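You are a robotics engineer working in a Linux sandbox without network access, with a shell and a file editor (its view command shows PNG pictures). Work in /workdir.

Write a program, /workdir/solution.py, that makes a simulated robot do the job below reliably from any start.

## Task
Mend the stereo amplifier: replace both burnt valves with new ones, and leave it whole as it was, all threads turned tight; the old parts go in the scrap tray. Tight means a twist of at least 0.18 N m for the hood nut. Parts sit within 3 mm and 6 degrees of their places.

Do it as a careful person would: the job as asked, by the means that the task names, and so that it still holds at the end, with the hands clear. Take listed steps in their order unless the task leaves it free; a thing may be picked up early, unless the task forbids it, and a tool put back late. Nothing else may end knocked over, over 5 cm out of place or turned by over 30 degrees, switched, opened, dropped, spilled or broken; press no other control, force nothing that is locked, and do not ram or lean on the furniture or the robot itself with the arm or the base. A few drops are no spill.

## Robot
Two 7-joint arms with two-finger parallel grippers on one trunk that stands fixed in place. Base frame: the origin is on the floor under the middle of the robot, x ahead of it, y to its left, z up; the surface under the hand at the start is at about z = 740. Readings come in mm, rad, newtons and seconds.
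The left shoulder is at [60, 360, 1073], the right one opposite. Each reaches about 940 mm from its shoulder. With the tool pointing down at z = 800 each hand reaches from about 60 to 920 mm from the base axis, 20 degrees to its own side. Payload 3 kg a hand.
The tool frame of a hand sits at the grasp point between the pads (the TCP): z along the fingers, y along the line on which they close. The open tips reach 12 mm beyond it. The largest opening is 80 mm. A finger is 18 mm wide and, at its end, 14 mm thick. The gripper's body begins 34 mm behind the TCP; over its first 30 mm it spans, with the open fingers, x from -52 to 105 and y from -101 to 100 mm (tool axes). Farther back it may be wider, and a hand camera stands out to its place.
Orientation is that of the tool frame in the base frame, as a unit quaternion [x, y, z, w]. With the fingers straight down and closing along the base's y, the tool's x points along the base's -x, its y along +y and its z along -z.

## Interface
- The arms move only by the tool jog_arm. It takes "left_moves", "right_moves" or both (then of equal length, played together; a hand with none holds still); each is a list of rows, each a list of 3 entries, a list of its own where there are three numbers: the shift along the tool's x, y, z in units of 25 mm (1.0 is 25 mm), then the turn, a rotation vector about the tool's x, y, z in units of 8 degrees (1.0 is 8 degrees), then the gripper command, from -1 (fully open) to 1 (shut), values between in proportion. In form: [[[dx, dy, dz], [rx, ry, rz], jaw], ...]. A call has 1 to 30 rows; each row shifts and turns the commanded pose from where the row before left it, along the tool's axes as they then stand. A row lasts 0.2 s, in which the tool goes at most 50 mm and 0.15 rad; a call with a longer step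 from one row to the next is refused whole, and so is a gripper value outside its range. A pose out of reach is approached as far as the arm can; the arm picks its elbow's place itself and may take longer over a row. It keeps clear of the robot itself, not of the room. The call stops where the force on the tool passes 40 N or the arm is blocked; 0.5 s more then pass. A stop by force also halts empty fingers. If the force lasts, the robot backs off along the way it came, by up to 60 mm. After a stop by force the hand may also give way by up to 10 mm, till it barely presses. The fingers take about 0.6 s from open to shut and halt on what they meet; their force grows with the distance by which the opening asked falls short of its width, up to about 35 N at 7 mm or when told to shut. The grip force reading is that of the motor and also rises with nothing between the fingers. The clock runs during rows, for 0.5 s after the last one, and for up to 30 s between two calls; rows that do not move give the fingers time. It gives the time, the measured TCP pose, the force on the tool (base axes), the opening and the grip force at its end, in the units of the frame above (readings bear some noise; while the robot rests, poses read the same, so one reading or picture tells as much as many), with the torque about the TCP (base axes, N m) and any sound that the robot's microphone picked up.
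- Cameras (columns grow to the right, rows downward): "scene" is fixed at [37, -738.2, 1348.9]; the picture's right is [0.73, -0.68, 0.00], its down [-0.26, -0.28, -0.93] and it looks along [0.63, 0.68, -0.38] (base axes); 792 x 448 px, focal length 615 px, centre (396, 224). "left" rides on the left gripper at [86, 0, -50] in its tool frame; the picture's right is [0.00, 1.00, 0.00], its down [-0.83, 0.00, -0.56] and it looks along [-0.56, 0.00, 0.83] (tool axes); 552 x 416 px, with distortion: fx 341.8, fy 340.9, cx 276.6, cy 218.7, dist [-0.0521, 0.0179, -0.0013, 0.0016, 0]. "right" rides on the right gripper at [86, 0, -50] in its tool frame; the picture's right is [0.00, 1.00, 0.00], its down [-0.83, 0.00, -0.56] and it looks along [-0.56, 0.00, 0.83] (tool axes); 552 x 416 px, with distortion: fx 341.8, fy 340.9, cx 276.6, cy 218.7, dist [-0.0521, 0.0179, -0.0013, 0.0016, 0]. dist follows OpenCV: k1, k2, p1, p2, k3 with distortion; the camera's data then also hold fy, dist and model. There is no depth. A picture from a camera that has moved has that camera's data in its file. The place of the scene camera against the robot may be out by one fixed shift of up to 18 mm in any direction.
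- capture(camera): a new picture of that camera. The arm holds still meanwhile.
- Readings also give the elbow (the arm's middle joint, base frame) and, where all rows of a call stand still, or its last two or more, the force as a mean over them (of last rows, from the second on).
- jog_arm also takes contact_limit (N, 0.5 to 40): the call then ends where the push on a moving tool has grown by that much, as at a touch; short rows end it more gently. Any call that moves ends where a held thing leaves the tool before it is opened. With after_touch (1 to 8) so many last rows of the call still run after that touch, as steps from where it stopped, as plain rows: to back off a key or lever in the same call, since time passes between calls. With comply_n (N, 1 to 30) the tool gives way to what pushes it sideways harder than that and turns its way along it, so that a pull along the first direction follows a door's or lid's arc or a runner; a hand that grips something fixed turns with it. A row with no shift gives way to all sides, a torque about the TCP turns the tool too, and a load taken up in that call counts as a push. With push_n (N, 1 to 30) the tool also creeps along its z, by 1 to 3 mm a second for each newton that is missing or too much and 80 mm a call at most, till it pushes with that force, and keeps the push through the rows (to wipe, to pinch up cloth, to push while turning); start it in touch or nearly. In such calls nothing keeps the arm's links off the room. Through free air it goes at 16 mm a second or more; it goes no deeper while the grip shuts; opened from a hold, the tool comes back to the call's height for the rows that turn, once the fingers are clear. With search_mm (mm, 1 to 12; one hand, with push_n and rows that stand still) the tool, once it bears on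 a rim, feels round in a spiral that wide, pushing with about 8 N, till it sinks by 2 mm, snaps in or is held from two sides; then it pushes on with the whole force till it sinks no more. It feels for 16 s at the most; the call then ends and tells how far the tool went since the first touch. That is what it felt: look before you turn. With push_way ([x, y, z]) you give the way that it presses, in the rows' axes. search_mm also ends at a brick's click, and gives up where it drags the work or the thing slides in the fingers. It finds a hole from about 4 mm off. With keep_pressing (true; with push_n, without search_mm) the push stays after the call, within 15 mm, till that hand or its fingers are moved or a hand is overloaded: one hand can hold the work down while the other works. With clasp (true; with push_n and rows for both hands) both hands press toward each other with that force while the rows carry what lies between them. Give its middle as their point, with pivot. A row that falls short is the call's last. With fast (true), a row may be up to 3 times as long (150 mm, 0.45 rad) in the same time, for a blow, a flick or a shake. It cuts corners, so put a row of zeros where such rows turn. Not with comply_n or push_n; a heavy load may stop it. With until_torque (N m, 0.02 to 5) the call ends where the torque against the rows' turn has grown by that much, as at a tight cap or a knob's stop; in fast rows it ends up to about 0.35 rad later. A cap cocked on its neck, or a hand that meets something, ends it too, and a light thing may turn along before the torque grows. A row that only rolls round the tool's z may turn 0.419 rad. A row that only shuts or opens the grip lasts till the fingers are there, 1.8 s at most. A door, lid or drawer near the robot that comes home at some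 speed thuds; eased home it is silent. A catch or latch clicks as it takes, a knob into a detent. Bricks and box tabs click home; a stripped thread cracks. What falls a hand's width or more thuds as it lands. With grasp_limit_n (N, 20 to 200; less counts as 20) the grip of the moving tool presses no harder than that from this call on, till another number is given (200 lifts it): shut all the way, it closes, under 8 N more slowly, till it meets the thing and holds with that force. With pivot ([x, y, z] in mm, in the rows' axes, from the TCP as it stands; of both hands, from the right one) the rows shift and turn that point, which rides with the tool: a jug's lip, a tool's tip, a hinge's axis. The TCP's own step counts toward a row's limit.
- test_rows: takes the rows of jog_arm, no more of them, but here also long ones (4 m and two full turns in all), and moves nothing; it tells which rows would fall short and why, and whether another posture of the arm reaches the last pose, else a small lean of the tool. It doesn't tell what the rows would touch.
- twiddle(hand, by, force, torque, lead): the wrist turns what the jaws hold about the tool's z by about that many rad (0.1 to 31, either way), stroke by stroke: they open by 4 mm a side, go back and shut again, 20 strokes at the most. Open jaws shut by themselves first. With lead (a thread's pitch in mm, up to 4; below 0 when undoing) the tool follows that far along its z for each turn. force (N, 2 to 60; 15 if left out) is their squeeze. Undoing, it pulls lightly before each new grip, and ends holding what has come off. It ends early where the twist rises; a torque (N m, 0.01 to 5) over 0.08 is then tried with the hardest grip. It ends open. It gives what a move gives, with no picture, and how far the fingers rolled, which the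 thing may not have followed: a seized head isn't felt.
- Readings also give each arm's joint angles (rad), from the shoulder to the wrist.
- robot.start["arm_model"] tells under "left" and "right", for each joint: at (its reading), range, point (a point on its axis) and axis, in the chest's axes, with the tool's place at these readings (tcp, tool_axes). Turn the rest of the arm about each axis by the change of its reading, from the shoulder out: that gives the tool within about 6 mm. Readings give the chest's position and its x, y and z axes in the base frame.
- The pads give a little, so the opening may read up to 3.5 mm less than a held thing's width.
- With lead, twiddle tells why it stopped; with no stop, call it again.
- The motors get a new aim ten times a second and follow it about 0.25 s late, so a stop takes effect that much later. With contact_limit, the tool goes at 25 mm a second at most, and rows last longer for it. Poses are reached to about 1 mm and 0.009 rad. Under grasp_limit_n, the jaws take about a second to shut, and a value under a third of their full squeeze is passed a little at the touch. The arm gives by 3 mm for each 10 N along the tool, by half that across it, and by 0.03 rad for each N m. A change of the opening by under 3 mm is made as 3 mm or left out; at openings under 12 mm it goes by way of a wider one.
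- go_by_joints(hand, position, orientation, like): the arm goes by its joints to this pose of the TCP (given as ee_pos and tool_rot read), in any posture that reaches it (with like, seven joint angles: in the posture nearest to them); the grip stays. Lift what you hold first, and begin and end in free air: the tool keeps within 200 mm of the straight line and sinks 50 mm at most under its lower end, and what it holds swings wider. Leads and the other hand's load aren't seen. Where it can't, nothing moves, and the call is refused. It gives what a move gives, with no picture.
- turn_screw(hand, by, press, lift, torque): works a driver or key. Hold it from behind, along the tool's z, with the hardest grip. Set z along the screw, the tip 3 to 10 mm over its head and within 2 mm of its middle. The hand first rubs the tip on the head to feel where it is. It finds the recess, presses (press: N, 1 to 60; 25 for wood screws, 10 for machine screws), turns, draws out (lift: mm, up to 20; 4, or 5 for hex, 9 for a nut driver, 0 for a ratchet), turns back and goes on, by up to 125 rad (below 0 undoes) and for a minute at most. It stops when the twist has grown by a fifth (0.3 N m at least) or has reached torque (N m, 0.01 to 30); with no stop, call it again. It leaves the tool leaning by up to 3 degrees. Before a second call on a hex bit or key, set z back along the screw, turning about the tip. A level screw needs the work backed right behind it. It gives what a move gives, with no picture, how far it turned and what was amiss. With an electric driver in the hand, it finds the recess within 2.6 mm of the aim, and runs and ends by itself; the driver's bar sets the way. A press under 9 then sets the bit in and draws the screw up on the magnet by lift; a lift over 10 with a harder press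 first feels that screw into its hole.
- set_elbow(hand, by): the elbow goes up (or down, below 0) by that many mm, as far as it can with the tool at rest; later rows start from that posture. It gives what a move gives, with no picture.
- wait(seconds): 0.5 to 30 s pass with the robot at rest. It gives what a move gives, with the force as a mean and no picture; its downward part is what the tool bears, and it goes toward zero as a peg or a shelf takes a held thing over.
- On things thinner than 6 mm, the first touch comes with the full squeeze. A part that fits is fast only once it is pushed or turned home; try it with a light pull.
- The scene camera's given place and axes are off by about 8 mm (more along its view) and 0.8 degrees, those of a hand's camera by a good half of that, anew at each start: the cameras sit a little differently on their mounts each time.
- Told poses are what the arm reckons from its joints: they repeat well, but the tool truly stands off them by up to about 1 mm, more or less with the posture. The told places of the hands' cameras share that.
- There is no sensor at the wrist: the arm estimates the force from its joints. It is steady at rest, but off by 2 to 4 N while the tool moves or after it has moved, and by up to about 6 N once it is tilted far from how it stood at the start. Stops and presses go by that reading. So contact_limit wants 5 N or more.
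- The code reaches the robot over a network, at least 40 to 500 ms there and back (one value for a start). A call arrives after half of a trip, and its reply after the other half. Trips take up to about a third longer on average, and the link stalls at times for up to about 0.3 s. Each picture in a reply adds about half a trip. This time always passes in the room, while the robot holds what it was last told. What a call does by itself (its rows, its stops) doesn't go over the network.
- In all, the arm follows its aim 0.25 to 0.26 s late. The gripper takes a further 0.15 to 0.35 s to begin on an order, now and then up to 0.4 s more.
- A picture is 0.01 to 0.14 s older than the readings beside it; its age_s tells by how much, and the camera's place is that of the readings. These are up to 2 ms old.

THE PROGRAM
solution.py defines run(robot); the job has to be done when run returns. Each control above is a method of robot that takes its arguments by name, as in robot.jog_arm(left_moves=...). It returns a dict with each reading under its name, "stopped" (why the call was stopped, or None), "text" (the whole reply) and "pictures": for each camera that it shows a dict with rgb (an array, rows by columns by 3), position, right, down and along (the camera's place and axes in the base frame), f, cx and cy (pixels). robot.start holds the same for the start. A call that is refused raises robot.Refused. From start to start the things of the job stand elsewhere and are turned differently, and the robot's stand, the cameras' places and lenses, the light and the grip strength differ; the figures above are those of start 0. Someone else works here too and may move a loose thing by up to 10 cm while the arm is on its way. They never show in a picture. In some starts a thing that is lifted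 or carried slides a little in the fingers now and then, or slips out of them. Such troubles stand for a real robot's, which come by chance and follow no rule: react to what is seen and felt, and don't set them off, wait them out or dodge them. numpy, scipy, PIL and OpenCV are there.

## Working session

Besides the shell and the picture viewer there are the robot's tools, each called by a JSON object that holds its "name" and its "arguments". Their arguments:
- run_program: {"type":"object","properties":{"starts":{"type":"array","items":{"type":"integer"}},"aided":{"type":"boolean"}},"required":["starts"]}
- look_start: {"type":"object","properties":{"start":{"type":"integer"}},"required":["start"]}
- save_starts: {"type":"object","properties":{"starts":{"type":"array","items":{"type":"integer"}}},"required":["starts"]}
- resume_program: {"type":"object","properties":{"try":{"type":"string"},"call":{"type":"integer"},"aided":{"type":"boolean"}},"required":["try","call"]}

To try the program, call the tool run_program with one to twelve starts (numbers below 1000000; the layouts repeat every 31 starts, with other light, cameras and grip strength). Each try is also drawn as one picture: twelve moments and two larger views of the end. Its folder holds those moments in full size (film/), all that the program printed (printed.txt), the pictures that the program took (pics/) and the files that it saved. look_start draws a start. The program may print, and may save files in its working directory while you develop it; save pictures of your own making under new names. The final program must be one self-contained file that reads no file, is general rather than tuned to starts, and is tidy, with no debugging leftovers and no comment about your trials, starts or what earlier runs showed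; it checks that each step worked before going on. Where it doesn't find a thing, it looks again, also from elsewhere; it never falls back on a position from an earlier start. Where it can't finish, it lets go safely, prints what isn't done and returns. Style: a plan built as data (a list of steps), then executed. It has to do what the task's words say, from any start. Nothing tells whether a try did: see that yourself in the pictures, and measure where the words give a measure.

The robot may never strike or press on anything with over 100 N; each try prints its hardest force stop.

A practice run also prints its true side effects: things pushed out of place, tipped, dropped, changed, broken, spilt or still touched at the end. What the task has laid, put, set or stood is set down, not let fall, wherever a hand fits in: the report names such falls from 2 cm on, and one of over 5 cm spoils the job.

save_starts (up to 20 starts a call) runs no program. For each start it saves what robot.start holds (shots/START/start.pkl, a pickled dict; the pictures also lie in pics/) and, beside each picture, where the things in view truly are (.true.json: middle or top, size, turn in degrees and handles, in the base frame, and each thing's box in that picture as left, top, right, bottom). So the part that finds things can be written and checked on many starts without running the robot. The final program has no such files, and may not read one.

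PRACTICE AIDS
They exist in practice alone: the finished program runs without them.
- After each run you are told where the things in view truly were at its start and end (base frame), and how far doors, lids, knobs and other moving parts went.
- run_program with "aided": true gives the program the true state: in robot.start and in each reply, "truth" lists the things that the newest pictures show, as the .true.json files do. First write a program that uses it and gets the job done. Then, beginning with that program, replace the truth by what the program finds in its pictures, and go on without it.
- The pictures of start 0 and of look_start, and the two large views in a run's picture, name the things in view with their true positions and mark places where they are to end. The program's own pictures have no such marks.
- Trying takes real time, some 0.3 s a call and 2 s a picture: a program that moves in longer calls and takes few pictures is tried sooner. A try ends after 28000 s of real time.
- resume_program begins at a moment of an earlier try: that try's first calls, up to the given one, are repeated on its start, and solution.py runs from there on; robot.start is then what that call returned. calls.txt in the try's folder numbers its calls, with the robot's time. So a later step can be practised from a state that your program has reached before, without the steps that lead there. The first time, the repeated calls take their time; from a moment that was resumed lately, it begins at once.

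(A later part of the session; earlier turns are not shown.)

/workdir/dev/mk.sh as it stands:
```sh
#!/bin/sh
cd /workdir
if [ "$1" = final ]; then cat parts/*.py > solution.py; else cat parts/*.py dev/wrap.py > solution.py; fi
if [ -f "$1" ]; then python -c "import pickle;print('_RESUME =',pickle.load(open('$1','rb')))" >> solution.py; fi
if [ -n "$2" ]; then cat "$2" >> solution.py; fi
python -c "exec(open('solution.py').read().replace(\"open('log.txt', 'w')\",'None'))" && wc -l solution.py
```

```bash
cd /workdir && cat parts/45_plan.py
```

```text
# ---------------------------------------------------------------- planning grips

Grasp = namedtuple("Grasp", "tool width cost")             # tool: its pose in the thing's frame
Stance = namedtuple("Stance", "cost goal grasp tool")      # the thing's pose, and the tool's that holds it there
Plan = namedtuple("Plan", "cost hand pick place")
Stroke = namedtuple("Stroke", "cost hand start end")       # of the shut fingertips, to push a thing along
USUAL, FIRM, MAKESHIFT = range(3)                          # ranks of grasps
MAT_HEIGHT = 748
STAND_OFF = 55                                             # mm from which a hand comes in along its fingers
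OUTPOSTS = vec((108, 0, -50), (-52, 0, -47), *product((-21, 21), (-93, 93), [-34]))     # the gripper's corners
LIFT = 44                                                  # mm at which things are carried: just over the tray's rim


def bulk(opening, load):
    """Points on the gripper and on its load, which is given in the tool's frame."""
    return np.vstack([gripper(round(opening)).skin] + ([load.pose(load.kind.skin)] if load else []))


def clearance(poses, things, opening, load=None, most=6.0):
    """For each pose, the least gap between the things and the gripper with its load."""
    points = bulk(opening, load)
    margin = 3.0 * (points[:, 2] < -34.5)                  # the body's points lie farther apart than the fingers'
    gaps = (gap(placed(points[::17], poses), things, most + 3) - margin[::17]).min(1)
    free, spikes = np.flatnonzero(gaps > -3), np.vstack([t.pose(t.kind.spikes) for t in things] + [-100 * Z])
    for part in (free[n:n + 100] for n in range(0, len(free), 100)):
        some = [poses[i] for i in part]
        pricks = gap(placed(spikes, [a.inverse() for a in some]), [Thing(gripper(round(opening)), Pose())], most)
        gaps[part] = np.minimum((gap(placed(points, some), things, most + 3) - margin).min(1), pricks.min(1))
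    return gaps


def detours(start, goal, centre):
    """Lists of stops from start to goal: straight, then ever higher, drawn in toward the centre, and upright."""
    yield [start, goal]
    for upright, inward, height in product((False, True), (0, 0.5, 1), (120, 170, 220, 280, 340)):
        up, over = (a.shifted(max(MAT_HEIGHT + height - a.p[2], 0) * (Z + inward * unit((centre - a.p) * (1, 1, 0))))
                    for a in (start, goal))
        yield [start, up, *[swung(a, a.p, -Z) for a in (up, over) if upright], over, goal]


def lowest(spots, shapes, things):
    """For each spot and each shape (points about the spot): how low the spot may be, with the shape clear of things."""
    def cells(points):
        return tuple(np.moveaxis(np.clip(points[..., :2] / 4 + 400, 0, 799).astype(int), -1, 0))

    skyline, points = np.zeros((800, 800)), np.vstack([t.pose(t.kind.skin) for t in things])
    np.maximum.at(skyline, cells(points), points[:, 2] + 14)
    skyline = cv2.dilate(skyline, cv2.getStructuringElement(cv2.MORPH_ELLIPSE, (7, 7)))
    return np.stack([(skyline[cells(spots[..., None, :] + shape)] - shape[:, 2]).max(-1) for shape in shapes], -1)


def cheapest_path(tolls, first, last):
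    """The cells of a grid, from neighbour to neighbour, whose tolls sum to the least."""
    costs = np.full(tolls.shape, np.inf)
    costs[last] = 0
    for _ in range(2 * sum(tolls.shape)):
        costs = np.minimum(costs, minimum_filter(costs, 3) + tolls)
    path, cells = [first], np.moveaxis(np.indices(tolls.shape), 0, -1)
    while path[-1] != last:
        near = tuple(slice(max(n - 1, 0), n + 2) for n in path[-1])
        path.append(tuple(cells[near].reshape(-1, tolls.ndim)[costs[near].argmin()]))
    return path


def lowered(hand, poses, load, things, hazard):
    """Stops for the move that the poses make, on the way that keeps the load low and the hazard small."""
    start, goal, points = poses[0], poses[-1], bulk(hand.width, load)
    turns = np.array([a.R for a, b in zip(poses, poses[1:]) if apart(a, b)[1] > 0.01] + [goal.R])
    aside = np.arange(-112, 113, 14)[:, None]
    spots = np.linspace(start.p, goal.p, 2 + int(apart(start, goal)[0] / 26))[:, None]
    spots = spots + aside * unit(np.cross(Z, goal.p - start.p) + 1e-6 * X)
    heights = np.maximum(lowest(spots, [points @ R.T for R in turns], things), min(start.p[2], goal.p[2]))

    def pose(cell, height):
        return Pose((*spots[cell[:2]][:2], height), turns[cell[2]])

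    strain = hand.ease([pose(*item) for item in np.ndenumerate(heights)], things).reshape(heights.shape)
    tolls = (((heights - MAT_HEIGHT) / 70) ** 2 + hazard(spots[:, :, None] + turns @ load.pose.p)
             + abs(aside) / 250 + np.minimum(strain, 20))
    path = cheapest_path(tolls, (0, len(aside) // 2, 0), (len(spots) - 1, len(aside) // 2, len(turns) - 1))
    z = maximum_filter1d([start.p[2], *(heights[cell] for cell in path), goal.p[2]], 3)[1:-1]
    z = np.minimum(np.maximum.accumulate(z), np.maximum.accumulate(z[::-1])[::-1])             # up once, down once
    return [start, *map(pose, path, z), goal]


@cache
def grasps(kind, worst):
    """The ways to hold a kind of thing. A lean above zero puts the camera on the side of its foot."""
    if kind is HOOD:
        ways = [(side, lean, (0, y, -7), 0, 44, abs(y) / 15 + abs(lean) / 20, y == lean == 0, abs(y) < 30)
                for side in (90, -90) for lean in (-40, -20, 0, 20, 40) for y in (-48, -24, 0, 24, 48)]
    elif kind is NUT:
        ways = [(0, lean, (0, 0, 0), back, 26, (lean != 0) + abs(back - 7.5) / 3, lean == 0 and back == 7.5, False)
                for lean in (-160, -135, -90, -45, -20, 0, 20, 45, 90, 135, 160, 180) for back in (4, 7.5, 11)]
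    else:
        ways = [(0, lean, (0, 0, z), back, width, cost + back ** 2 / 45 + 4 * (back > 13) + 1.5 * (abs(lean) < 20),
                 (lean, z, back) == (45, 14, 7), -20 < lean < 70 and z > 0 and back < 8)
                for lean in (-120, -105, -90, -75, -60, -15, 0, 15, 30, 45, 55, 65, 75, 90, 105, 120, 135)
                for z, width, cost in ((-20, 32, 0.3), (6, 28, 0), (14, 28, 0.15), (22, 28, 0.5), (30, 28, 1.2))
                for back in (0, 4, 7, 10, 13, 16, 18)]
    found = [Grasp(Pose(p, turn(Z, side) @ turn(Y, -lean) @ DOWN) @ Pose((0, 0, -back)), width, cost)
             for side, lean, p, back, width, cost, usual, firm in ways if (usual, usual or firm, True)[worst]]
    found = [g for g in found if clearance([g.tool], [Thing(kind, Pose())], g.width + 3)[0] > 0.8]
    if kind is HOOD and worst == MAKESHIFT:                # with a finger in each of its holes
        found += [Grasp(Pose(z * Z, turn(Z, side) @ DOWN), 56, 3 + z / 5) for side in (0, 180) for z in (-6, 0, 4)]
    return found


def sift(hand, poses, things):
    """The cost of the arm's posture at each pose; infinite where the gripper plainly runs into something."""
    costs = np.where(gap(placed(gripper(30).skin[::11], poses), things, 1.0).min(1) > 0, 0, np.inf)
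    free = np.flatnonzero(costs == 0)
    if len(free):
        costs[free] = hand.ease([poses[i] for i in free], things)
    return costs


def crowding(hand, poses, widths, things):
    """The cost of coming in to each pose along the fingers and of leaving it straight up; infinite if blocked."""
    sight = gap(placed(line(CAMERA.p, 0.2 * CAMERA.p, 6), poses), things, 13.0).min(1)
    costs = 0.2 * (13 - sight)                             # for what stands between the camera and the fingers
    for back, up in ((0, 0), (20, 0), (STAND_OFF, 0), (0, STAND_OFF)):
        for width in set(widths[np.isfinite(costs)]):
            free = np.flatnonzero(np.isfinite(costs) & (widths == width))
            moved = [poses[i].shifted(up * Z - back * poses[i].axis) for i in free]
            gaps = clearance(moved, things, width + 5)
            costs[free] += np.where(gaps > 0.3, 0.2 * np.maximum(4 - gaps, 0) ** 2 * (back + up == 0), np.inf)
            if back + up == STAND_OFF:
                costs[free] += 0.2 * hand.ease(moved, things)
    return costs


def stances(hand, kind, goals, ways, things, limit=25):
    """Yields, cheapest first, how the hand can hold a thing at the goals (pose, cost), once per goal and grasp."""
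    if not goals or not ways:
        return
    p, R = np.array([a.p for a, _ in goals]), np.array([a.R for a, _ in goals])
    if kind.turned:
        R = facing(p, R, p + vec(1, 0, 1000))
    R = R[:, None] @ np.array([turn(Z, a) for a in np.arange(0, 360, 7.5 if kind.turned else 360)])
    ups = np.einsum("isk,jkl->isjl", R[:, :, 2], np.array([g.tool.R for g in ways]))       # z in the tool's axes
    heights = p[:, 2, None, None] + R[:, :, 2] @ np.array([g.tool.p for g in ways]).T
    _, side, ahead = np.moveaxis(ups, -1, 0)
    fits = (ahead < -0.2) & (abs(side) < 0.5)
    fits[fits] = heights[fits] + (ups[fits] @ OUTPOSTS.T).min(1) > MAT_HEIGHT - 6
    goal, spin, way = np.nonzero(fits)
    costs = (vec(*(cost for _, cost in goals))[goal] + vec(*(g.cost for g in ways))[way]
             + 4 * abs(side[fits]) + 1.5 * (1 + ahead[fits]) ** 2)
    widths, stage = vec(*(g.width for g in ways))[way], np.zeros(len(costs), int)
    while len(costs) and costs.min() < limit:
        first = costs.argmin()
        batch = np.flatnonzero((stage == stage[first]) & (costs < limit))
        batch = batch[np.argsort(costs[batch], kind="stable")][:(1000, 60, 1)[stage[first]]]
        poses = [Pose(p[goal[k]], R[goal[k], spin[k]]) @ ways[way[k]].tool for k in batch]
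        if stage[first] == 2:
            yield Stance(costs[first], goals[goal[first]][0], ways[way[first]], poses[0])
            costs[(goal == goal[first]) & (way == way[first])] = np.inf
        else:
            costs[batch] += crowding(hand, poses, widths[batch], things) if stage[first] else sift(hand, poses, things)
            stage[batch] += 1


def plan_move(hand, thing, goals, ways, things, limit=25):
    """The cheapest way for the hand to take the thing and bring it to one of the goals; or None."""
    picks = {s.grasp.tool: s for s in islice(stances(hand, thing.kind, [(thing.pose, 0)], ways, things, limit), 40)}
    ways = [s.grasp._replace(cost=s.cost) for s in picks.values()]
    for place in stances(hand, thing.kind, goals, ways, things, limit):
        return Plan(place.cost, hand, picks[place.grasp.tool], place)
    return None


def plan_halts(hand, kind, halts, goals, rank, things):
    """Those halts (pose, cost) from which a grasp of that rank brings a thing on to a goal, with the whole cost."""
    ways = [s.grasp._replace(cost=s.cost) for s in islice(stances(hand, kind, goals, grasps(kind, rank), things), 10)]
    return [(s.goal, s.cost) for s in islice(stances(hand, kind, halts, ways, things), 40)]


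def at_rest(thing, grounds, eye):
    """Yields poses in which a valve or the nut would rest on the grounds, and look from the eye much as it does."""
    level, sight = unit(thing.pose.axis * (1, 1, 0) + 1e-9), unit(thing.pose.p - eye)
    ways = [(Z, 8), (-Z, 8), (level, 13)] if thing.kind is NUT else [(Z, 30), (unit(level - 0.035 * Z), 15.5)]
    for (axis, height), floor in product(ways, tops(thing.pose.p[None], grounds)[:, 2]):
        depth = (floor + height - thing.pose.p[2]) / min(sight[2], -0.1)
        if abs(depth) < 18 and axis @ thing.pose.axis > (0.85 if thing.kind is NUT else 0.94):
            yield swung(thing.pose, thing.pose.p + depth * sight, axis)


def borne(thing, things):
    """Whether the things bear it as it stands, without its being sunk in them."""
    points = thing.pose(thing.kind.skin)
    gaps = gap(points, things, 5.0)
    feet = (points - thing.pose.p)[gaps < 3.5]
    return len(feet) > 0 and (feet @ circle(1, 0, 8).T).max(0).min() > -8 and np.mean(gaps < -4) < 0.1


def plan_nudge(hand, thing, bench, things):
    """The cheapest level stroke that pushes the thing to where it has more room and is still borne; or None."""
    points = thing.pose(thing.kind.skin)
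    floor, walls, strokes = points[:, 2].min(), [t for t in things if t is not bench], []
    points = points[points[:, 2] > floor + 4]
    attitudes = [(abs(lean) / 60, bench.pose.R @ turn(Z, yaw) @ DOWN @ turn(Y, lean))
                 for yaw in range(0, 360, 90) for lean in range(-45, 46, 15)]
    for heading, length in product(range(0, 360, 10), (30, 50, 75, 100)):
        way, aside, _ = (bench.pose.R @ turn(Z, heading)).T
        gaps = gap(points + np.linspace(0, length, 6)[:, None, None] * way, walls)
        gain, moved = gaps[-1].mean() - gaps[0].mean(), Thing(thing.kind, thing.pose.shifted((length + 15) * way))
        if gain > 1 and gaps.min() > min(gaps[0].min(), 3) - 1 and borne(moved, things):
            rear = vec(*points[points @ way < np.min(points @ way) + 3, :2].mean(0), floor + 22)
            for (cost, R), off in product(attitudes, (-5, 0, 5)):
                start = Pose(rear - 22 * way + off * aside, R)
                cost += length / 50 - gain / 3 + abs(off) / 8
                strokes.append(Stroke(cost, hand, start, start.shifted((length + 8) * way)))
    if not strokes:
        return None
    costs, _, starts, ends = zip(*strokes)
    costs = costs + sift(hand, starts, things) + sift(hand, ends, things)
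    for i in np.argsort(costs)[:min(300, np.isfinite(costs).sum())]:
        way_in, way_out = ([pose @ Pose(-back * Z) for back in (0, 20, STAND_OFF)] for pose in (starts[i], ends[i]))
        if (clearance(way_in, things + [thing], 3).min() > 2
                and clearance(sweep(starts[i], ends[i], 15) + way_out, things, 3).min() > 2):
            return strokes[i]._replace(cost=costs[i])
    return None


def free_places(thing, bench, things, shoulders, tilt):
    """Poses (with costs) in which to let go of the thing on the mat, so tilted; the roomy and near ones cheapest."""
    kind = thing.kind
    attitudes = [turn(Z, bench.pose.yaw + a) @ turn(X, tilt) for a in range(0, 360, 20 if tilt else 45)]
    attitudes = attitudes[:1] if kind.turned and not tilt else attitudes
    spots = bench.pose(area(-128, 128, -376, 376, -np.min(kind.skin @ attitudes[0][2]), 16))
    poses = [Pose(p, R) for p in spots for R in attitudes]
    points = placed(kind.skin[::len(kind.skin) // 25], poses)
    room = gap(points, [t for t in things if t is not bench], 60.0).min(1)
    room = np.minimum(room, 10 + (BENCH.high - abs(bench.pose.inverse()(points)))[..., :2].min((1, 2)))

    def away(point):
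        return np.repeat(np.linalg.norm((spots - point)[:, :2], axis=1), len(attitudes))

    near, far = np.sort([away(shoulder) for shoulder in shoulders], 0)
    costs = (60 - room) ** 2 / 800 + away(thing.pose.p) / 400 + np.maximum(near - 690, 0) / 35
    for valve in (t for t in things if t.kind is NEW and not tilt):        # leave room for handling the valves,
        costs += np.maximum(1 - away(valve.pose.p) / 300, 0) + (far < 860)         # and for passing them on
    return [(poses[i], costs[i]) for i in np.flatnonzero(room > 17)]


def toppled(pose, tilt):
    """A lying valve raised about its spigot's tip, till its axis is that many degrees from upright."""
    tip = pose((0, 0, NEW.low[2])) - 12 * Z * min((92 - tilt) / 20, 1)
    axis = unit(pose.axis * (1, 1, 0)) * np.sin(np.radians(tilt)) + Z * np.cos(np.radians(tilt))
    return swung(pose, tip - axis * NEW.low[2], axis)


def tray_places(tray, things):
    """Poses (with costs) in which to let go of a valve in the tray: flat if the hand fits in, and to one side."""
    poses = [tray.pose @ Pose((x, y, 20), turn(Z, a) @ turn(Y, 92))
             for x in range(-36, 37, 12) for y in range(-48, 49, 12) for a in range(0, 360, 90)]
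    walls = gap(placed(BURNT.skin, [a.shifted(12 * Z) for a in poses]), [tray], 8.0).min(1)
    others = gap(placed(BURNT.skin, poses), [t for t in things if t.kind is BURNT], 20.0).min(1)
    aside = vec(*(np.linalg.norm(np.cross(a.p - tray.pose.p, a.axis)[2]) for a in poses))
    costs = np.where(others > 2, (20 - others) / 20, 4 - others / 4) + (8 - walls) / 8 + (48 - aside) / 40
    return [(toppled(poses[i], tilt), costs[i] + (92 - tilt) / 15)
            for i in np.flatnonzero(walls > 5) for tilt in (92, 78, 64, 50)]
```

```bash
cd /workdir && cat parts/50_job.py
```

```text
# ---------------------------------------------------------------- the workshop: what is where, and how to get there

SEATS = {"hood nut": Pose((0, 0, 133)), "hood": Pose((0, 0, 125)),                   # in the amplifier's frame
         "left socket": Pose((0, 42, 86)), "right socket": Pose((0, -42, 86))}
HOLES = [Pose((0, y, 50)) for y in (-28, 28)]                                        # valves standing in the holder
LEG = 9                                      # rows of a journey after which the elbow is checked
RESTING = vec(5, 5, 1.2, 2, 2, 7)            # how far a resting thing may be from where it was seen: mm, degrees
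SEATED = vec(0.6, 0.6, 1, 0, 0, 2)
STEADY = vec(2, 2, 0.7, 0, 0, 0.7)
IN_HAND = vec(6, 0.5, 6, 1.5, 8, 1.5)        # in the tool's frame
ANY_WAY = np.array([turn(Z, a) @ turn(Y, tilt) for tilt, step in ((0, 360), (30, 45), (60, 20), (91, 12), (112, 20))
                    for a in range(0, 360, step)])
UPRIGHT = np.array([turn(Z, a) for a in range(-90, 90, 6)])
# How a kind is sought: its attitudes, how high its first colour patch rests, the shake (mm, degrees) for hone,
# the share of its edges that must show where it is expected, and the merit from which a search is beyond doubt.
Habit = namedtuple("Habit", "attitudes height jitter edges plain")
HABITS = {NEW: Habit(ANY_WAY, 14, vec(3, 3, 3, 7, 7, 7), 0.55, 0.82),
          BURNT: Habit(ANY_WAY, 14, vec(3, 3, 3, 7, 7, 7), 0.5, 0.85),
          NUT: Habit(np.array([ANY_WAY[0], turn(X, 180), *ANY_WAY[27:57:2]]), 10, vec(3, 3, 2, 6, 6, 6), 0.5, 0.78),
          HOOD: Habit(UPRIGHT, 21, vec(4, 4, 1, 1, 1, 3), 0.55, 0.85),
          TRAY: Habit(UPRIGHT, 25, vec(5, 5, 0, 0, 0, 3), 0.5, 0.8),
          HOLDER: Habit(UPRIGHT, 20, vec(4, 4, 0, 0, 0, 3), 0.5, 0.8),
          AMP: Habit(UPRIGHT, 48, vec(8, 8, 0, 0, 0, 3), 0.38, 0.65)}


class Workshop:
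    def __init__(self, robot):
        self.robot, self.hands = robot, [Hand(robot, name) for name in ("left", "right")]
        self.amp, self.bench, self.tray, self.holder = (Thing(kind) for kind in (AMP, BENCH, TRAY, HOLDER))
        self.nut, self.hood = Thing(NUT), Thing(HOOD)
        self.burnt = {socket: Thing(BURNT) for socket in ("left socket", "right socket")}
        self.new = [Thing(NEW), Thing(NEW)]
        self.fitted = {"hood nut": self.nut, "hood": self.hood, **self.burnt}       # what sits in which seat
        self.things = [self.amp, self.bench, self.tray, self.holder, *self.fitted.values(), *self.new]

    def seat(self, name):
        return self.amp.pose @ SEATS[name]

    def unseat(self, thing):
        self.fitted = {name: part for name, part in self.fitted.items() if part is not thing}

    def parts(self, thing):
        return list(self.fitted.values()) if thing is self.amp else []

    def other(self, hand):
        return self.hands[hand is self.hands[0]]

    def around(self, *without):
        """The things whose places are known, but for those in a hand; the large ones count even while in doubt."""
        without += tuple(hand.load for hand in self.hands)
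        return [t for t in self.things if t not in without and (t.known or t.pose and t in (self.amp, self.tray))]

    def grounds(self, thing):
        """What the thing might rest on."""
        larger = (self.amp, self.tray, self.holder, self.hood) if thing.kind.turned else ()
        return [self.bench] + [t for t in self.around() if t in larger and t.pose.axis[2] > 0.99]

    def obstacles(self, hand, *without):
        room = [Thing(kind, self.bench.pose) for kind in (SIDE_WALL, BACK) if self.bench.known]
        return self.around(*without) + room + [Thing(IDLE_ARM, self.other(hand).berth)]

    # ------------------------------------------------------------ moving through the free air

    def hazard(self, points):
        """How bad it would be to lose a load at these points: at the table's edge, or among the transformers."""
        inland = self.bench.pose.inverse()(points)[..., 0] - BENCH.low[0]
        x, y, _ = np.moveaxis(self.amp.pose.inverse()(points), -1, 0)
        return (np.maximum(125 - inland, 0) / 22) ** 2 + (abs(y) < 150) * np.clip(x / 5, 0, 10)

    def way(self, hand, goal, things):
        """A clear way for the hand to the goal; or None."""
        start = hand.aim
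        load = hand.load and Thing(hand.load.kind, hand.hold.tool.inverse())
        ends = clearance([start, goal], things, hand.width, load, 20.0)

        def checked(stops, margin):
            poses = hand.route(stops, things)
            if poses:
                from_ends = np.linalg.norm(np.array([a.p for a in poses])[:, None] - [start.p, goal.p], axis=2)
                need = np.minimum((ends + 0.15 * from_ends).min(1) - 2, margin)
                if (clearance(poses, things, hand.width, load, 20.0) > need).all() and hand.reaches(poses):
                    return poses
            return None

        for stops in detours(start, goal, 0.3 * hand.chain.shoulder):
            poses = checked(stops, 18)
            if poses:
                return load and checked(lowered(hand, [start] + poses, load, things, self.hazard), 7) or poses
        return None

    def travel(self, hand, goal):
        """Takes the hand to the goal, with the other one out of the way."""
        if goal is not hand.berth:
            self.park(self.other(hand))
        things = self.obstacles(hand)
        poses = self.way(hand, goal, things)
        if not poses:
            self.change_posture(hand, goal, things)
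            poses = self.way(hand, goal, things)
        if not poses:
            raise Trouble(f"there is no clear way for the {hand.name} hand")
        for n in range(0, len(poses), LEG):
            stopped = hand.follow(poses[n:n + LEG])
            if stopped:
                raise Trouble(f"the {hand.name} hand did not get to its goal: {stopped}")
            hand.lift_elbow()

    def change_posture(self, hand, goal, things):
        """High above the bench, goes by the joints into the posture that suits the goal."""
        def aloft(pose):
            inward = unit((hand.berth.p - pose.p) * (1, 1, 0) + 1e-6)
            return Pose(pose.p + 60 * inward + (MAT_HEIGHT + 300 - pose.p[2]) * Z, pose.R)
        poses = self.way(hand, aloft(hand.aim), things) or self.way(hand, hand.aim.shifted(80 * Z), things)
        q, reached, _ = hand.chain.solve([aloft(goal)])
        if poses and reached[0] and not hand.follow(poses):
            hand.note(self.robot.go_by_joints(hand=hand.name, position=list(aloft(goal).p), like=list(q[0]),
                                              orientation=list(Rotation.from_matrix(goal.R).as_quat())))
            hand.aim = hand.pose

    def park(self, hand):
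        if not hand.parked:
            self.travel(hand, hand.berth)
            hand.parked = True

    def back_off(self, hand, way, by=STAND_OFF):
        stopped = hand.move(hand.aim.shifted(by * way), 10)
        if stopped:
            raise Trouble(f"the {hand.name} hand did not come free: {stopped}")

    # ------------------------------------------------------------ looking

    def views_of(self, hand, point, distance, count):
        """Up to that many pictures of a point, from sides as unlike as the arm allows."""
        pitches, things = (-15, 0, 15, 30), self.obstacles(hand)
        attitudes = [turn(Z, yaw) @ DOWN @ turn(Y, pitch) for pitch in pitches for yaw in range(0, 360, 20)]
        poses = [Pose(point - R @ CAMERA(distance * unit(vec(0, -0.12, 1))), R) for R in attitudes]
        costs = hand.ease(poses, things) + np.repeat((0.6, 0, 0.4, 1), 18)
        costs += np.where(clearance(poses, things, hand.width, most=25.0) > 22, 0, np.inf)
        views, eyes = [], placed(CAMERA.p[None], poses)[:, 0]
        while len(views) < count and costs.min() < 12:
            best = np.argmin(costs + vec(*(apart(hand.aim, a)[1] for a in poses)) / 150)
            costs[best] = np.inf
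            try:
                self.travel(hand, poses[best])
            except Trouble:
                costs += 3
                continue
            views.append(hand.look())
            costs += 4 * np.maximum(1 - np.linalg.norm(eyes - eyes[best], axis=1) / (0.8 * distance), 0)
        return views

    def nearest_hands(self, point):
        """The hands by their fitness to look at a point: the near one, and rather the one that is already out."""
        return sorted(self.hands, key=lambda hand: np.linalg.norm(hand.chain.shoulder - point)
                      + 60 * hand.parked - 1000 * bool(hand.load))

    def views_over(self, point):
        for hand in self.nearest_hands(point):
            self.calibrate(hand)
            views = self.views_of(hand, point, 320, 2)
            if views:
                return views
        return []

    def settle(self, thing, pose, views, spread, frame=None):
        """Fits the thing to the pictures from that pose on; gives the share of its edges that show, and its pose."""
        parts = self.parts(thing)
        others = [t for t in self.things if t.known and t is not thing and t not in parts]

        def fitted(start, frame, spread, reach):
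            group = [Thing(t.kind, start @ thing.pose.inverse() @ t.pose) for t in parts] + [Thing(thing.kind, start)]
            (share, count), = fit(views, [(group, frame or Pose(start.p), spread)], others, reach)
            return share * count / (count + 3), group[-1]

        share, trial = fitted(pose, frame, np.minimum(spread, 3), 5)
        if thing.kind.turned and not frame and thing not in self.fitted.values():
            for rest in at_rest(trial, self.grounds(thing), np.mean([view.camera.p for view in views], 0)):
                resting = fitted(rest, None, vec(2, 2, 0.7, 0, 0, 3), 4)
                if resting[0] > share - 0.12:
                    share, trial = resting
        return share, swung(pose, trial.pose.p, trial.pose.axis) if thing.kind.turned else trial.pose

    def colouring(self, thing, pose, views):
        return rate(thing.kind, pose.p[None], pose.R[None], views, 1.5)[1][0]

    def track(self, thing, views, spread, frame=None):
        """Follows a thing that should be within about the spread of where it was; tells whether it is."""
        score, pose = self.settle(thing, thing.pose, views, spread * (0.3 if frame else 1), frame)
        best, axes = score + 0.05, frame.R if frame else np.eye(3)
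        if spread.max() > 3:
            slides = (0, -12, -22) if frame and thing.kind is BURNT else (0,)      # its socket may have held it back
            guesses = [guess for z in slides
                       for guess in hone(thing.kind, views, thing.pose([z * Z]), thing.pose.R[None], spread, axes, 2)]
            if thing is self.nut and not frame:                # only from close by does it show which side is up
                guesses += [a @ Pose(R=turn(X, 180)) for a in (thing.pose, *guesses)]
            for guess in guesses:
                other = self.settle(thing, guess, views, spread, frame)
                shift, twist = thing.off(other[1])
                merit = other[0] - (0.008 if frame else 0.012) * shift - 0.003 * min(twist, 180 - twist)
                if merit > best:
                    best, (score, pose) = merit, other
        seen = score > HABITS[thing.kind].edges
        if seen:
            self.shift(thing, pose)
        return seen

    def shift(self, thing, pose):
        """Notes a new pose for a thing; the amplifier takes its parts along."""
        for part in self.parts(thing):
            part.pose = pose @ thing.pose.inverse() @ part.pose
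        thing.pose = pose

    def sight(self, thing, views, middle, radius):
        """The likeliest pose of the thing within the radius, after its merit: how well the pictures bear it out."""
        habit, others = HABITS[thing.kind], self.around(thing, *self.parts(thing))
        alike = [t for t in others if {t.kind, thing.kind} <= {NEW, BURNT}]
        spots = tops(area(-radius, radius, -radius, radius, 0, 6) + middle, self.grounds(thing)) + habit.height * Z
        guesses = search(thing.kind, views, spots[gap(spots, alike, 12.0) > 10], habit.attitudes, habit.jitter, 4)
        holes = [self.holder.pose @ hole for hole in HOLES if thing.kind is NEW and self.holder.known]
        best = 0, None
        for guess in guesses + [hole for hole in holes if np.linalg.norm(hole.p - middle) < radius]:
            if thing.pose and not thing.kind.turned and apart(guess, thing.pose)[1] > 90:
                guess = guess @ Pose(R=turn(Z, 180))
            merit, pose = self.settle(thing, guess, views, habit.jitter + vec(0, 0, 1, 0, 0, 0))
            trial = Thing(thing.kind, pose)
            if any(max(trial.off(hole)) < 4 for hole in holes):        # there its base takes on the wood's colour
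                merit += 0.15
            else:
                merit += 0.25 * self.colouring(thing, pose, views) - 0.2 * (not borne(trial, others))
            if merit > best[0] and all(t.off(pose)[0] > 20 for t in alike):
                best = merit, pose
        return best

    def spot(self, thing, views, middle, radius):
        """Seeks the thing in the pictures, anywhere within the radius; tells whether it plainly shows."""
        merit, pose = self.sight(thing, views, middle, radius)
        thing.known = merit > HABITS[thing.kind].plain
        thing.glimpse = max(thing.glimpse, (merit, pose), key=lambda sight: sight[0])
        if thing.known:
            self.shift(thing, pose)
        return thing.known

    def find(self, thing):
        """Looks for a thing where it was last seen, then all over the bench; gives the pictures that show it."""
        if thing in self.fitted.values():
            thing.known = True
            views = self.find(self.amp)
            if self.track(thing, views, SEATED):
                return views
            self.unseat(thing)
        habit, last = HABITS[thing.kind], (thing.pose or thing.glimpse[1] or self.bench.pose).p
        points = [self.bench.pose((x, y, 20)) for x in (-70, 140) for y in (-350, -175, 0, 175, 350)]
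        best, found, point, checks = habit.plain - 0.15, None, vec(*last[:2], MAT_HEIGHT + 20), 3
        while best < habit.plain and points:
            views = self.views_over(point)
            merit, pose = self.sight(thing, views, point, 170) if views else (0, None)
            if merit > best:
                best, found = merit, (pose, views)
            if merit == best and checks and np.linalg.norm((pose.p - point)[:2]) > 50:
                point, checks = pose.p, checks - 1             # a doubtful sight, off to one side: look straight at it
            else:
                point = points.pop(np.linalg.norm(points - last, axis=1).argmin())
        if not found:
            raise Trouble(f"the {thing.kind.name} is nowhere to be seen")
        self.shift(thing, found[0])
        thing.known = True
        return found[1]

    def calibrate(self, hand):
        """Learns, from pictures of the amplifier, how the hand's camera sits and how far its arm's readings are out."""
        if hand.calibrated:
            return
        hand.grip(50)
        views, before = self.views_of(hand, self.amp.pose((0, 0, 90)), 240, 3), self.amp.pose
        if not views:
            return
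        mount = seat(views)
        for view in views:
            view.mount = view.mount @ mount
        self.shift(self.amp, hone(AMP, views, before.p[None], before.R[None], HABITS[AMP].jitter)[0])
        group = [self.amp, *self.fitted.values()]
        for reach in (8, 4):
            (edges, _), (fingers, _) = fit(views, [(group, self.amp.pose, vec(10, 10, 5, 0, 0, 4))],
                                           self.around(*group), reach, vec(2, 2, 2, 0.6, 0.6, 0.6), 0.5)
        if min(edges, fingers) < 0.65:
            self.shift(self.amp, before)
            raise Trouble(f"the {hand.name} camera does not show the amplifier where it should be")
        if self.other(hand).calibrated:
            hand.bias = before.p - self.amp.pose.p
            hand.correct(hand.bias)
            self.shift(self.amp, self.amp.pose.shifted(hand.bias))
        hand.mount, hand.calibrated = views[0].mount, True
```

```bash
cd /workdir && cat parts/60_steps.py
```

```text
# ---------------------------------------------------------------- handling things

# Degrees from upright at which a kind may be let go on the mat, the best first; it then settles by itself.
TILTS = {NEW: (92, 70, 50), BURNT: (92, 70, 50), NUT: (0, 15, 30, 90, 105, 180), HOOD: (0,)}


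class Job(Workshop):
    first_views = ()                         # the pictures from which the bench is placed

    def plan(self, thing, goals, rank, limit=25, hands=None, without=()):
        """The cheapest way for either hand to bring the thing to a goal; or None."""
        plans = [plan_move(hand, thing, goals, grasps(thing.kind, rank), self.obstacles(hand, thing, *without), limit)
                 for hand in hands or self.hands]
        return min(filter(None, plans), key=lambda plan: plan.cost + 0.7 * plan.hand.parked, default=None)

    def free_places(self, thing, tilt, *without):
        shoulders = [hand.chain.shoulder for hand in self.hands]
        return free_places(thing, self.bench, self.around(thing, *without), shoulders, tilt)

    def able_hands(self, thing, *without):
        """The hands that could get some grip on the thing, if those others were not there."""
        return [hand for hand in self.hands if self.plan(thing, [(thing.pose, 0)], MAKESHIFT, 25, [hand], without)]

    def plan_relay(self, thing, goals, *without):
        """A move to a place on the mat from which the thing can be taken on to a goal; or None."""
        hands = self.able_hands(thing, *without)
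        places = self.free_places(thing, TILTS[thing.kind][0], *without) if hands else []
        for rank in (USUAL, FIRM):
            plans = []
            for hand in hands:
                near = [(a, cost) for a, cost in places if np.linalg.norm((a.p - hand.chain.shoulder)[:2]) < 790]
                halts = [halt for h in self.hands
                         for halt in plan_halts(h, thing.kind, near, goals, rank, self.obstacles(h, thing, *without))]
                plans.append(self.plan(thing, halts, MAKESHIFT, 25, [hand], without))
            if any(plans):
                return min(filter(None, plans), key=lambda plan: plan.cost)
        return None

    def plan_shift(self, thing):
        """A move to any other place on the mat; or None."""
        hands = self.able_hands(thing)
        for tilt in TILTS[thing.kind] if hands else ():
            elsewhere = [(a, cost) for a, cost in self.free_places(thing, tilt) if thing.off(a)[0] > 100]
            plan = self.plan(thing, elsewhere, MAKESHIFT, 25, hands)
            if plan:
                return plan
        return None

    def approach(self, hand, thing, pick):
        """Looks at the thing from close by and sets the fingers round it; False if it has moved too far for that."""
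        self.calibrate(hand)
        grasp, things = pick.goal.inverse() @ pick.tool, self.obstacles(hand, thing)
        width, was = pick.grasp.width, thing.pose
        self.travel(hand, pick.tool @ Pose(-STAND_OFF * Z))
        hand.grip(width + 22)
        view, fitted = hand.look(), thing in self.fitted.values()
        if fitted:
            self.track(self.amp, [view], STEADY)
        if not self.track(thing, [view], SEATED if fitted else RESTING):
            thing.known = False
            return False
        tool = thing.pose @ grasp
        room = {play: clearance([tool, tool @ Pose(-15 * Z)], things, width + play).min() for play in (22, 14, 9, 5)}
        if thing.off(was)[0] > 8 or thing.off(was)[1] > 8 or room[5] < -0.7:
            return False
        hand.opening = width + next((play for play in room if room[play] > min(3, room[5] - 0.5)), 5)
        hand.follow([tool @ Pose(-STAND_OFF * Z)] * 3)
        hand.move(tool, 6, contact_limit=8)
        if apart(hand.pose, tool)[0] > 4:
            hand.snags.append(tool)
            self.back_off(hand, -hand.aim.axis)
            raise Trouble(f"the hand met something on its way to the {thing.kind.name}")
        return True

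    def lift(self, hand, thing, width):
        """Shuts the fingers on the thing and lifts it."""
        hand.grip(0)
        if not width - 4.5 < hand.width < width + 5:
            hand.grip(width + 10)
            self.back_off(hand, -hand.aim.axis)
            raise Trouble(f"the fingers did not close on the {thing.kind.name}")
        held = hand.pose.inverse() @ thing.pose
        held = swung(held, held.p * (1, 0, 1), unit(held.axis * (1, 0, 1)))
        hand.load, hand.hold = thing, Grasp(held.inverse(), hand.width, 0)
        self.unseat(thing)
        self.back_off(hand, Z, LIFT)

    def take(self, thing, plan):
        """Picks the thing up as planned; False if it turns out to lie otherwise."""
        if self.approach(plan.hand, thing, plan.pick):
            self.lift(plan.hand, thing, plan.pick.grasp.width)
        return plan.hand.load is thing

    def move_over(self, thing, plan):
        """Moves the thing to another place on the mat, if there is a plan for that; tells whether there is."""
        if plan and self.take(thing, plan):
            self.lay_down(plan.hand, plan.place)
        return bool(plan)

    def nudge(self, thing):
        """Pushes a loose thing toward open ground, if there is a way to; tells whether there is."""
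        hands = () if thing in self.fitted.values() else self.hands
        strokes = [plan_nudge(hand, thing, self.bench, self.obstacles(hand, thing)) for hand in hands]
        if not any(strokes):
            return False
        _, hand, start, end = min(filter(None, strokes), key=lambda stroke: stroke.cost)
        self.calibrate(hand)
        self.travel(hand, start @ Pose(-STAND_OFF * Z))
        hand.grip(0)
        if hand.move(start, 6, contact_limit=8) or hand.move(end, 5, contact_limit=8):
            hand.snags.append(start)
        thing.known = False
        self.back_off(hand, unit(start.p - end.p), 4)
        self.back_off(hand, -hand.aim.axis)
        hand.grip(40)
        return True

    def loose_parts(self):
        return [t for t in (self.nut, self.hood, *self.new) if t.known and t not in self.fitted.values()]

    def rearrange(self, thing, goals):
        """Makes one move toward a better grip on the thing: of itself, or of a part that is in the way."""
        others = [t for t in self.loose_parts() if t is not thing]
        return (self.move_over(thing, self.plan_relay(thing, goals))
                or any(self.plan_relay(thing, goals, t) and self.move_over(t, self.plan_shift(t)) for t in others)
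                or self.move_over(thing, self.plan_shift(thing))
                or any(self.able_hands(thing, t) and self.move_over(t, self.plan_shift(t)) for t in others)
                or self.nudge(thing))

    def fetch(self, thing, goals, rank=FIRM):
        """Gets the thing into a hand, in a grip that suits one of the goals; gives the hand and that stance."""
        for _ in range(8):
            if not thing.known:
                self.find(thing)
            plan = self.plan(thing, goals(), rank, 6 if thing.kind is NEW else 25)
            if plan and self.take(thing, plan):
                return plan.hand, plan.place
            if not (plan or self.rearrange(thing, goals())):
                break
        thing.known = thing in self.fitted.values()
        raise Trouble(f"no grip on the {thing.kind.name} was found")

    def hover(self, hand, place, height, base=None):
        """Holds the load over its goal and looks at both; gives the tool's pose that puts it there."""
        thing, goal = hand.load, place.goal
        self.travel(hand, place.tool.shifted(height * Z))
        view = hand.look()
        if self.track(thing, [view], IN_HAND * (0.17 if thing is self.nut else 1, 1, 1, 1, 1, 1), hand.pose):
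            hand.hold = hand.hold._replace(tool=thing.pose.inverse() @ hand.pose)
        elif base is self.amp:
            raise Trouble(f"the {thing.kind.name} is not clearly seen in the hand")
        if base:
            was = base.pose
            if not self.track(base, [view], STEADY):
                base.known = False
                raise Trouble(f"the {base.kind.name} is not where it was")
            goal = base.pose @ was.inverse() @ goal
        tool = (swung(thing.pose, goal.p, goal.axis) if thing.kind.turned else goal) @ hand.hold.tool
        if apart(tool, place.tool)[1] > 20 or clearance([tool], self.obstacles(hand), hand.width)[0] < -2:
            raise Trouble(f"the {thing.kind.name} has slid too far in the fingers")
        hand.move(tool.shifted(height * Z), 10)
        return tool

    def release(self, hand):
        """Opens the fingers as far as there is room, and draws them back."""
        width, things = hand.width, self.obstacles(hand)
        hand.let_go(width + next((play for play in (16, 10) if clearance([hand.aim], things, width + play)[0] > 2), 6))
        self.back_off(hand, -hand.aim.axis)

    def lay_down(self, hand, place, base=None):
        """Lowers the load till it touches, and lets go."""
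        thing = hand.load
        tool = self.hover(hand, place, LIFT, base)
        hand.move(tool.shifted(30 * Z), 10)
        for _ in range(2):                     # the force reading is noisy, so an early touch is felt for twice
            hand.move(tool.shifted(-5 * Z), 3, contact_limit=5)
            if apart(hand.pose, tool)[0] < 12:
                break
        else:
            self.back_off(hand, Z)
            self.review(place.goal.p)
            raise Trouble(f"something is in the way of the {thing.kind.name}")
        hand.move(hand.pose.shifted(0.5 * Z), 3)
        self.release(hand)
        thing.known = False
        if not base:
            view = hand.look()
            thing.known = self.track(thing, [view], RESTING) or self.spot(thing, [view], thing.pose.p, 70)

    def review(self, point):
        """Looks over a part of the mat and notes where the loose things there are now."""
        views = self.views_over(point)
        for thing in (self.tray, self.holder, self.hood, self.nut, *self.new, *self.burnt.values()):
            loose = thing not in self.fitted.values() and all(hand.load is not thing for hand in self.hands)
            if loose and views and (not thing.known or np.linalg.norm(thing.pose.p - point) < 130):
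                if not (thing.known and self.track(thing, views, STEADY)):
                    self.spot(thing, views, point, 190)

    def set_aside(self, hand):
        """Puts down what the hand holds: a burnt valve in the tray, anything else on the mat."""
        thing = hand.load
        if thing.kind is BURNT:
            if not self.tray.known:
                self.find(self.tray)
            for place in stances(hand, BURNT, tray_places(self.tray, self.around()), [hand.hold], self.obstacles(hand)):
                return self.lay_down(hand, place, self.tray)
        for tilt in TILTS[thing.kind]:
            for place in stances(hand, thing.kind, self.free_places(thing, tilt), [hand.hold], self.obstacles(hand)):
                return self.lay_down(hand, place)
        raise Trouble(f"there is no place to put the {thing.kind.name}")

    def free_hands(self):
        for hand in self.hands:
            hand.aim = hand.pose
            if hand.load:
                hand.move(hand.aim.shifted(15 * Z), 8)
                self.set_aside(hand)
            elif hand.width < 20:
                hand.grip(40)

    def over(self, thing, base):
        return gap(vec(*thing.pose.p[:2], base.pose.p[2] + 1)[None], [base])[0] < 0

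    def tidy_up(self):
        """Frees the hands, finds what has gone astray, and takes fallen parts off the amplifier and out of the tray."""
        self.free_hands()
        for thing in self.things:
            if thing.pose and not thing.known and thing is not self.holder:
                self.find(thing)
        for thing in self.loose_parts():
            if any(self.over(thing, base) for base in (self.amp, self.tray) if base.known):
                self.move_over(thing, self.plan_shift(thing))

    # ------------------------------------------------------------ the steps of the job

    def find_amplifier(self):
        if self.first_views:
            self.withdraw()
            views = [View(self.robot.capture(camera="scene")["pictures"]["scene"])]
            views += self.views_of(self.hands[1], vec(620, -50, MAT_HEIGHT + 48), 420, 1)
        else:
            pictures = self.robot.start["pictures"]
            views = [View(pictures["scene"])] + [View(pictures[h.name], h.mount, h.width) for h in self.hands]
        self.first_views = views
        poses = search(AMP, views, area(200, 1000, -800, 800, MAT_HEIGHT + 48, 12), UPRIGHT, HABITS[AMP].jitter)
        if not poses:
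            raise Trouble("the amplifier is nowhere to be seen")
        self.amp.pose, self.amp.known = poses[0], True
        for name, part in self.fitted.items():
            part.pose, part.known = self.seat(name), True
        self.find_bench(views)
        self.calibrate(self.nearest_hands(self.amp.pose((0, 100, 0)))[0])

    def find_bench(self, views):
        middles = self.amp.pose(area(-100, 130, -260, 260, 0, 10))
        self.bench.pose = hone(BENCH, views, middles, np.tile(self.amp.pose.R, (len(middles), 1, 1)),
                               vec(6, 6, 0, 0, 0, 0.5))[0]
        self.bench.known = True

    def survey(self, side):
        """Looks over one end of the mat for the loose things."""
        point = self.bench.pose((0, 260 * side, 10))
        views = self.views_over(point)
        self.find_bench(self.first_views + views)
        self.first_views += views
        for thing in (self.tray, self.holder, *self.new):
            if not thing.known:
                self.spot(thing, views, point, 190)

    def check_loose_things(self):
        self.first_views = ()
        for thing in (self.tray, *self.new):
            if not thing.known:
                self.find(thing)

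    def at_nut(self, low):
        """Sets the fingers round the nut on its post; gives the hand, or None if the nut was not there.

        While the nut is low, they hold it higher up, so as to pass over the valves' tops."""
        plan = self.plan(self.nut, [(self.nut.pose, 0)], USUAL)
        if not plan:
            raise Trouble("the nut is out of reach")
        if self.approach(plan.hand, self.nut, plan.pick._replace(tool=plan.pick.tool.shifted(2.5 * low * Z))):
            return plan.hand
        self.find(self.nut)
        return None

    def unscrew_nut(self):
        for _ in range(8):
            if self.nut not in self.fitted.values():
                return
            hand = self.at_nut(low=self.nut.off(self.seat("hood nut"))[0] < 2)
            if hand and "come off" in hand.twiddle(self.nut, -31):
                self.nut.pose = Pose(hand.pose((0, 0, 7.5)))
                self.lift(hand, self.nut, 26)
                self.set_aside(hand)
            elif hand:
                self.back_off(hand, Z)
        raise Trouble("the nut does not come off")

    def take_off_hood(self):
        if self.hood in self.fitted.values():
            self.lay_down(*self.fetch(self.hood, lambda: self.free_places(self.hood, 0)))

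    def scrap(self, socket):
        valve = self.burnt[socket]
        for _ in range(3):
            if valve not in self.fitted.values():
                self.review(self.tray.pose((0, 0, 20)))
            for thing in (self.tray, valve):
                if not thing.known:
                    self.find(thing)
            if self.over(valve, self.tray) and valve.pose.p[2] < self.tray.pose.p[2] + 45:
                return
            self.lay_down(*self.fetch(valve, lambda: tray_places(self.tray, self.around(valve))), self.tray)
        raise Trouble("the burnt valve is not in the tray")

    def check_seat(self, hand, thing, name):
        """Looks whether the thing that was just let go sits in its seat."""
        seat_, self.fitted[name] = self.seat(name), thing
        thing.known = self.track(thing, [hand.look()], np.full(6, 2.0))
        if not thing.known or abs(thing.pose.p[2] - seat_.p[2]) > 3 or max(thing.off(seat_) / vec(5, 6)) > 1:
            self.unseat(thing)
            raise Trouble(f"the {thing.kind.name} does not sit in its place")
        thing.pose = seat_

    def plug_in(self, socket):
        spare = [valve for valve in self.new if valve not in self.fitted.values()]
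        def goals():
            return [(self.seat(socket), 0)]
        def effort(valve):
            plan = valve.known and (self.plan(valve, goals(), FIRM, 6) or self.plan_relay(valve, goals()))
            return plan.cost if plan else np.inf
        valve = min(spare, key=effort) if len(spare) > 1 else spare[0]
        hand, place = self.fetch(valve, goals)
        for _ in range(3):
            tool = self.hover(hand, place, 28, self.amp)
            hand.move(tool.shifted(15 * Z), 4, contact_limit=6)
            if hand.press(28, 4):              # the valve is fast only once it has snapped in
                self.release(hand)
                return self.check_seat(hand, valve, socket)
            hand.move(tool.shifted(28 * Z), 6)
            place = place._replace(goal=self.seat(socket), tool=tool)
        hand.snags.append(place.tool)
        raise Trouble("the valve does not go into its socket")

    def lower_on_post(self, thing, name, rest):
        """Brings the thing down over the post till it stands that far above its seat; gives the hand, still shut."""
        hand, place = self.fetch(thing, lambda: [(self.seat(name).shifted(rest * Z), 0)], USUAL)
        for _ in range(3):
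            tool = self.hover(hand, place, 24, self.amp)
            hand.move(tool.shifted(-3 * Z), 3, contact_limit=5)
            if hand.pose.p[2] > tool.p[2] + 3:
                hand.press(8, 3)
            if hand.pose.p[2] < tool.p[2] + 3:
                return hand
            hand.move(tool.shifted(24 * Z), 6)
            place = place._replace(goal=self.seat(name).shifted(rest * Z), tool=tool)
        raise Trouble(f"the {thing.kind.name} does not go over the post")

    def put_on_hood(self):
        hand = self.lower_on_post(self.hood, "hood", 0)
        self.release(hand)
        self.check_seat(hand, self.hood, "hood")

    def screw_on_nut(self):
        for _ in range(6):
            if self.nut in self.fitted.values():
                hand, by = self.at_nut(low=True), 31
            else:
                hand, by = self.lower_on_post(self.nut, "hood nut", 6), 12
                self.fitted["hood nut"] = self.nut
            if hand:
                stopped = hand.twiddle(self.nut, by, torque=0.3)
                self.back_off(hand, Z)
                if "torque asked" in stopped:
                    return self.check_seat(hand, self.nut, "hood nut")
        raise Trouble("the nut does not get tight")

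    def withdraw(self):
        for hand in sorted(self.hands, key=lambda hand: hand.parked):
            self.park(hand)


PLAN = [("find the amplifier", Job.find_amplifier),
        ("look over the left end of the mat", Job.survey, 1),
        ("look over the right end of the mat", Job.survey, -1),
        ("find the scrap tray and the new valves", Job.check_loose_things),
        ("unscrew the hood nut and set it aside", Job.unscrew_nut),
        ("take off the hood and set it aside", Job.take_off_hood),
        ("put the right burnt valve in the scrap tray", Job.scrap, "right socket"),
        ("put the left burnt valve in the scrap tray", Job.scrap, "left socket"),
        ("plug a new valve into the right socket", Job.plug_in, "right socket"),
        ("plug a new valve into the left socket", Job.plug_in, "left socket"),
        ("put the hood back on", Job.put_on_hood),
        ("screw the hood nut on tight", Job.screw_on_nut),
        ("take the hands clear", Job.withdraw)]
ATTEMPTS = 5


def attempt(job, what, *actions):
    """Does the actions, and all of them anew after each mishap; tells whether they got done."""
    for _ in range(ATTEMPTS):
        try:
            for action, *args in actions:
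                action(job, *args)
            return True
        except (Trouble, job.robot.Refused) as trouble:
            print(f"While trying to {what}: {trouble}.")
    return False


def run(robot):
    job = Job(robot)
    for n, (what, *action) in enumerate(PLAN):
        if not attempt(job, what, [Job.tidy_up], action):
            attempt(job, "let go and take the hands clear", [Job.free_hands], [Job.withdraw])
            print("Not done: " + "; ".join(what for what, *_ in PLAN[n:]) + ".")
            return
    print("The amplifier is mended.")
```

```bash
cd /workdir && sh dev/mk.sh final && awk 'length>120' solution.py | wc -l && grep -n "open(\|pickle\|truth\|TODO\|debug" solution.py; cp solution.py solution_041.py; cp -r parts parts_041; for r in runs/040_*; do echo == $r; grep -c "look" $r/log.txt; grep "PRINT\|NOT SEEN\|FIND" $r/log.txt | cut -c1-150; done
```

```text
1714 solution.py
0
== runs/040_start229
48
  49.3    NOT SEEN tray none 
1045.9 PRINT The amplifier is mended.
== runs/040_start230
51
  47.5    NOT SEEN tray none 
 561.0    NOT SEEN new valve [449.5 151.8 763.7] tilt 92.0 dir -41 ERR [-6.5 -6.2 -0.3] (true tilt 92 yaw 44.0) moved 0.0 mm 0.0 deg
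 561.0  FIND new valve [449.5 151.8 763.7] tilt 92.0 dir -41 ERR [-6.5 -6.2 -0.3] (true tilt 92 yaw 44.0)
1085.6 PRINT The amplifier is mended.
== runs/040_start231
51
  55.0    NOT SEEN tray none 
 778.9 PRINT While trying to put the hood back on: the hood slipped out of the fingers.
 780.6  FIND hood [ 684.4 -163.6  817.6] tilt 0.3 yaw 0.1 ERR [-31.6  14.4  59.6] (true tilt 0 yaw -90.0)
1131.0 PRINT The amplifier is mended.
== runs/040_start235
47
  46.4    NOT SEEN tray none 
 608.1    NOT SEEN new valve [ 701.1 -130.3  807.2] tilt 91.9 dir -155 ERR [-0.9 -0.3  1.2] (true tilt 92 yaw 120.0) moved 0.0 mm 0.0 deg
 951.7 PRINT The amplifier is mended.
== runs/040_start237
54
  48.8    NOT SEEN tray none 
  48.8    NOT SEEN new valve none 
 102.2    NOT SEEN new valve none 
 102.2  FIND new valve none
 617.1    NOT SEEN new valve [848.3 370.2 764.3] tilt 92.2 dir -110 ERR [-10.7   1.2   1.3] (true tilt 92 yaw -24.0) moved 0.0 mm 0.0 deg
 617.1    NOT SEEN new valve [848.3 370.2 764.3] tilt 92.2 dir -110 ERR [-10.7   1.2   1.3] (true tilt 92 yaw -24.0) moved 0.0 mm 0.0 deg
 617.1  FIND new valve [848.3 370.2 764.3] tilt 92.2 dir -110 ERR [-10.7   1.2   1.3] (true tilt 92 yaw -24.0)
 714.0    NOT SEEN new valve [847.6 371.3 806.7] tilt 92.1 dir -110 ERR [-1.4  1.3  0.7] (true tilt 93 yaw 167.0) moved 0.0 mm 0.0 deg
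1015.2 PRINT The amplifier is mended.
== runs/040_start243
50
  40.5    NOT SEEN tray none 
 969.9 PRINT The amplifier is mended.
== runs/040_start246
46
  47.1    NOT SEEN tray none 
 927.9 PRINT The amplifier is mended.
== runs/040_start248
49
  45.8    NOT SEEN tray none 
1058.4 PRINT The amplifier is mended.
== runs/040_start249
46
  45.7    NOT SEEN tray none 
 593.0    NOT SEEN new valve [590.3 269.3 808.2] tilt 92.1 dir 170 ERR [ 0.3 -0.7  1.2] (true tilt 92 yaw -103.0) moved 0.0 mm 0.0 deg
 965.9 PRINT The amplifier is mended.
== runs/040_start256
65
  45.5    NOT SEEN tray none 
  45.5    NOT SEEN new valve none 
  97.6    NOT SEEN new valve none 
  97.6  FIND new valve none
1126.6 PRINT The amplifier is mended.
```

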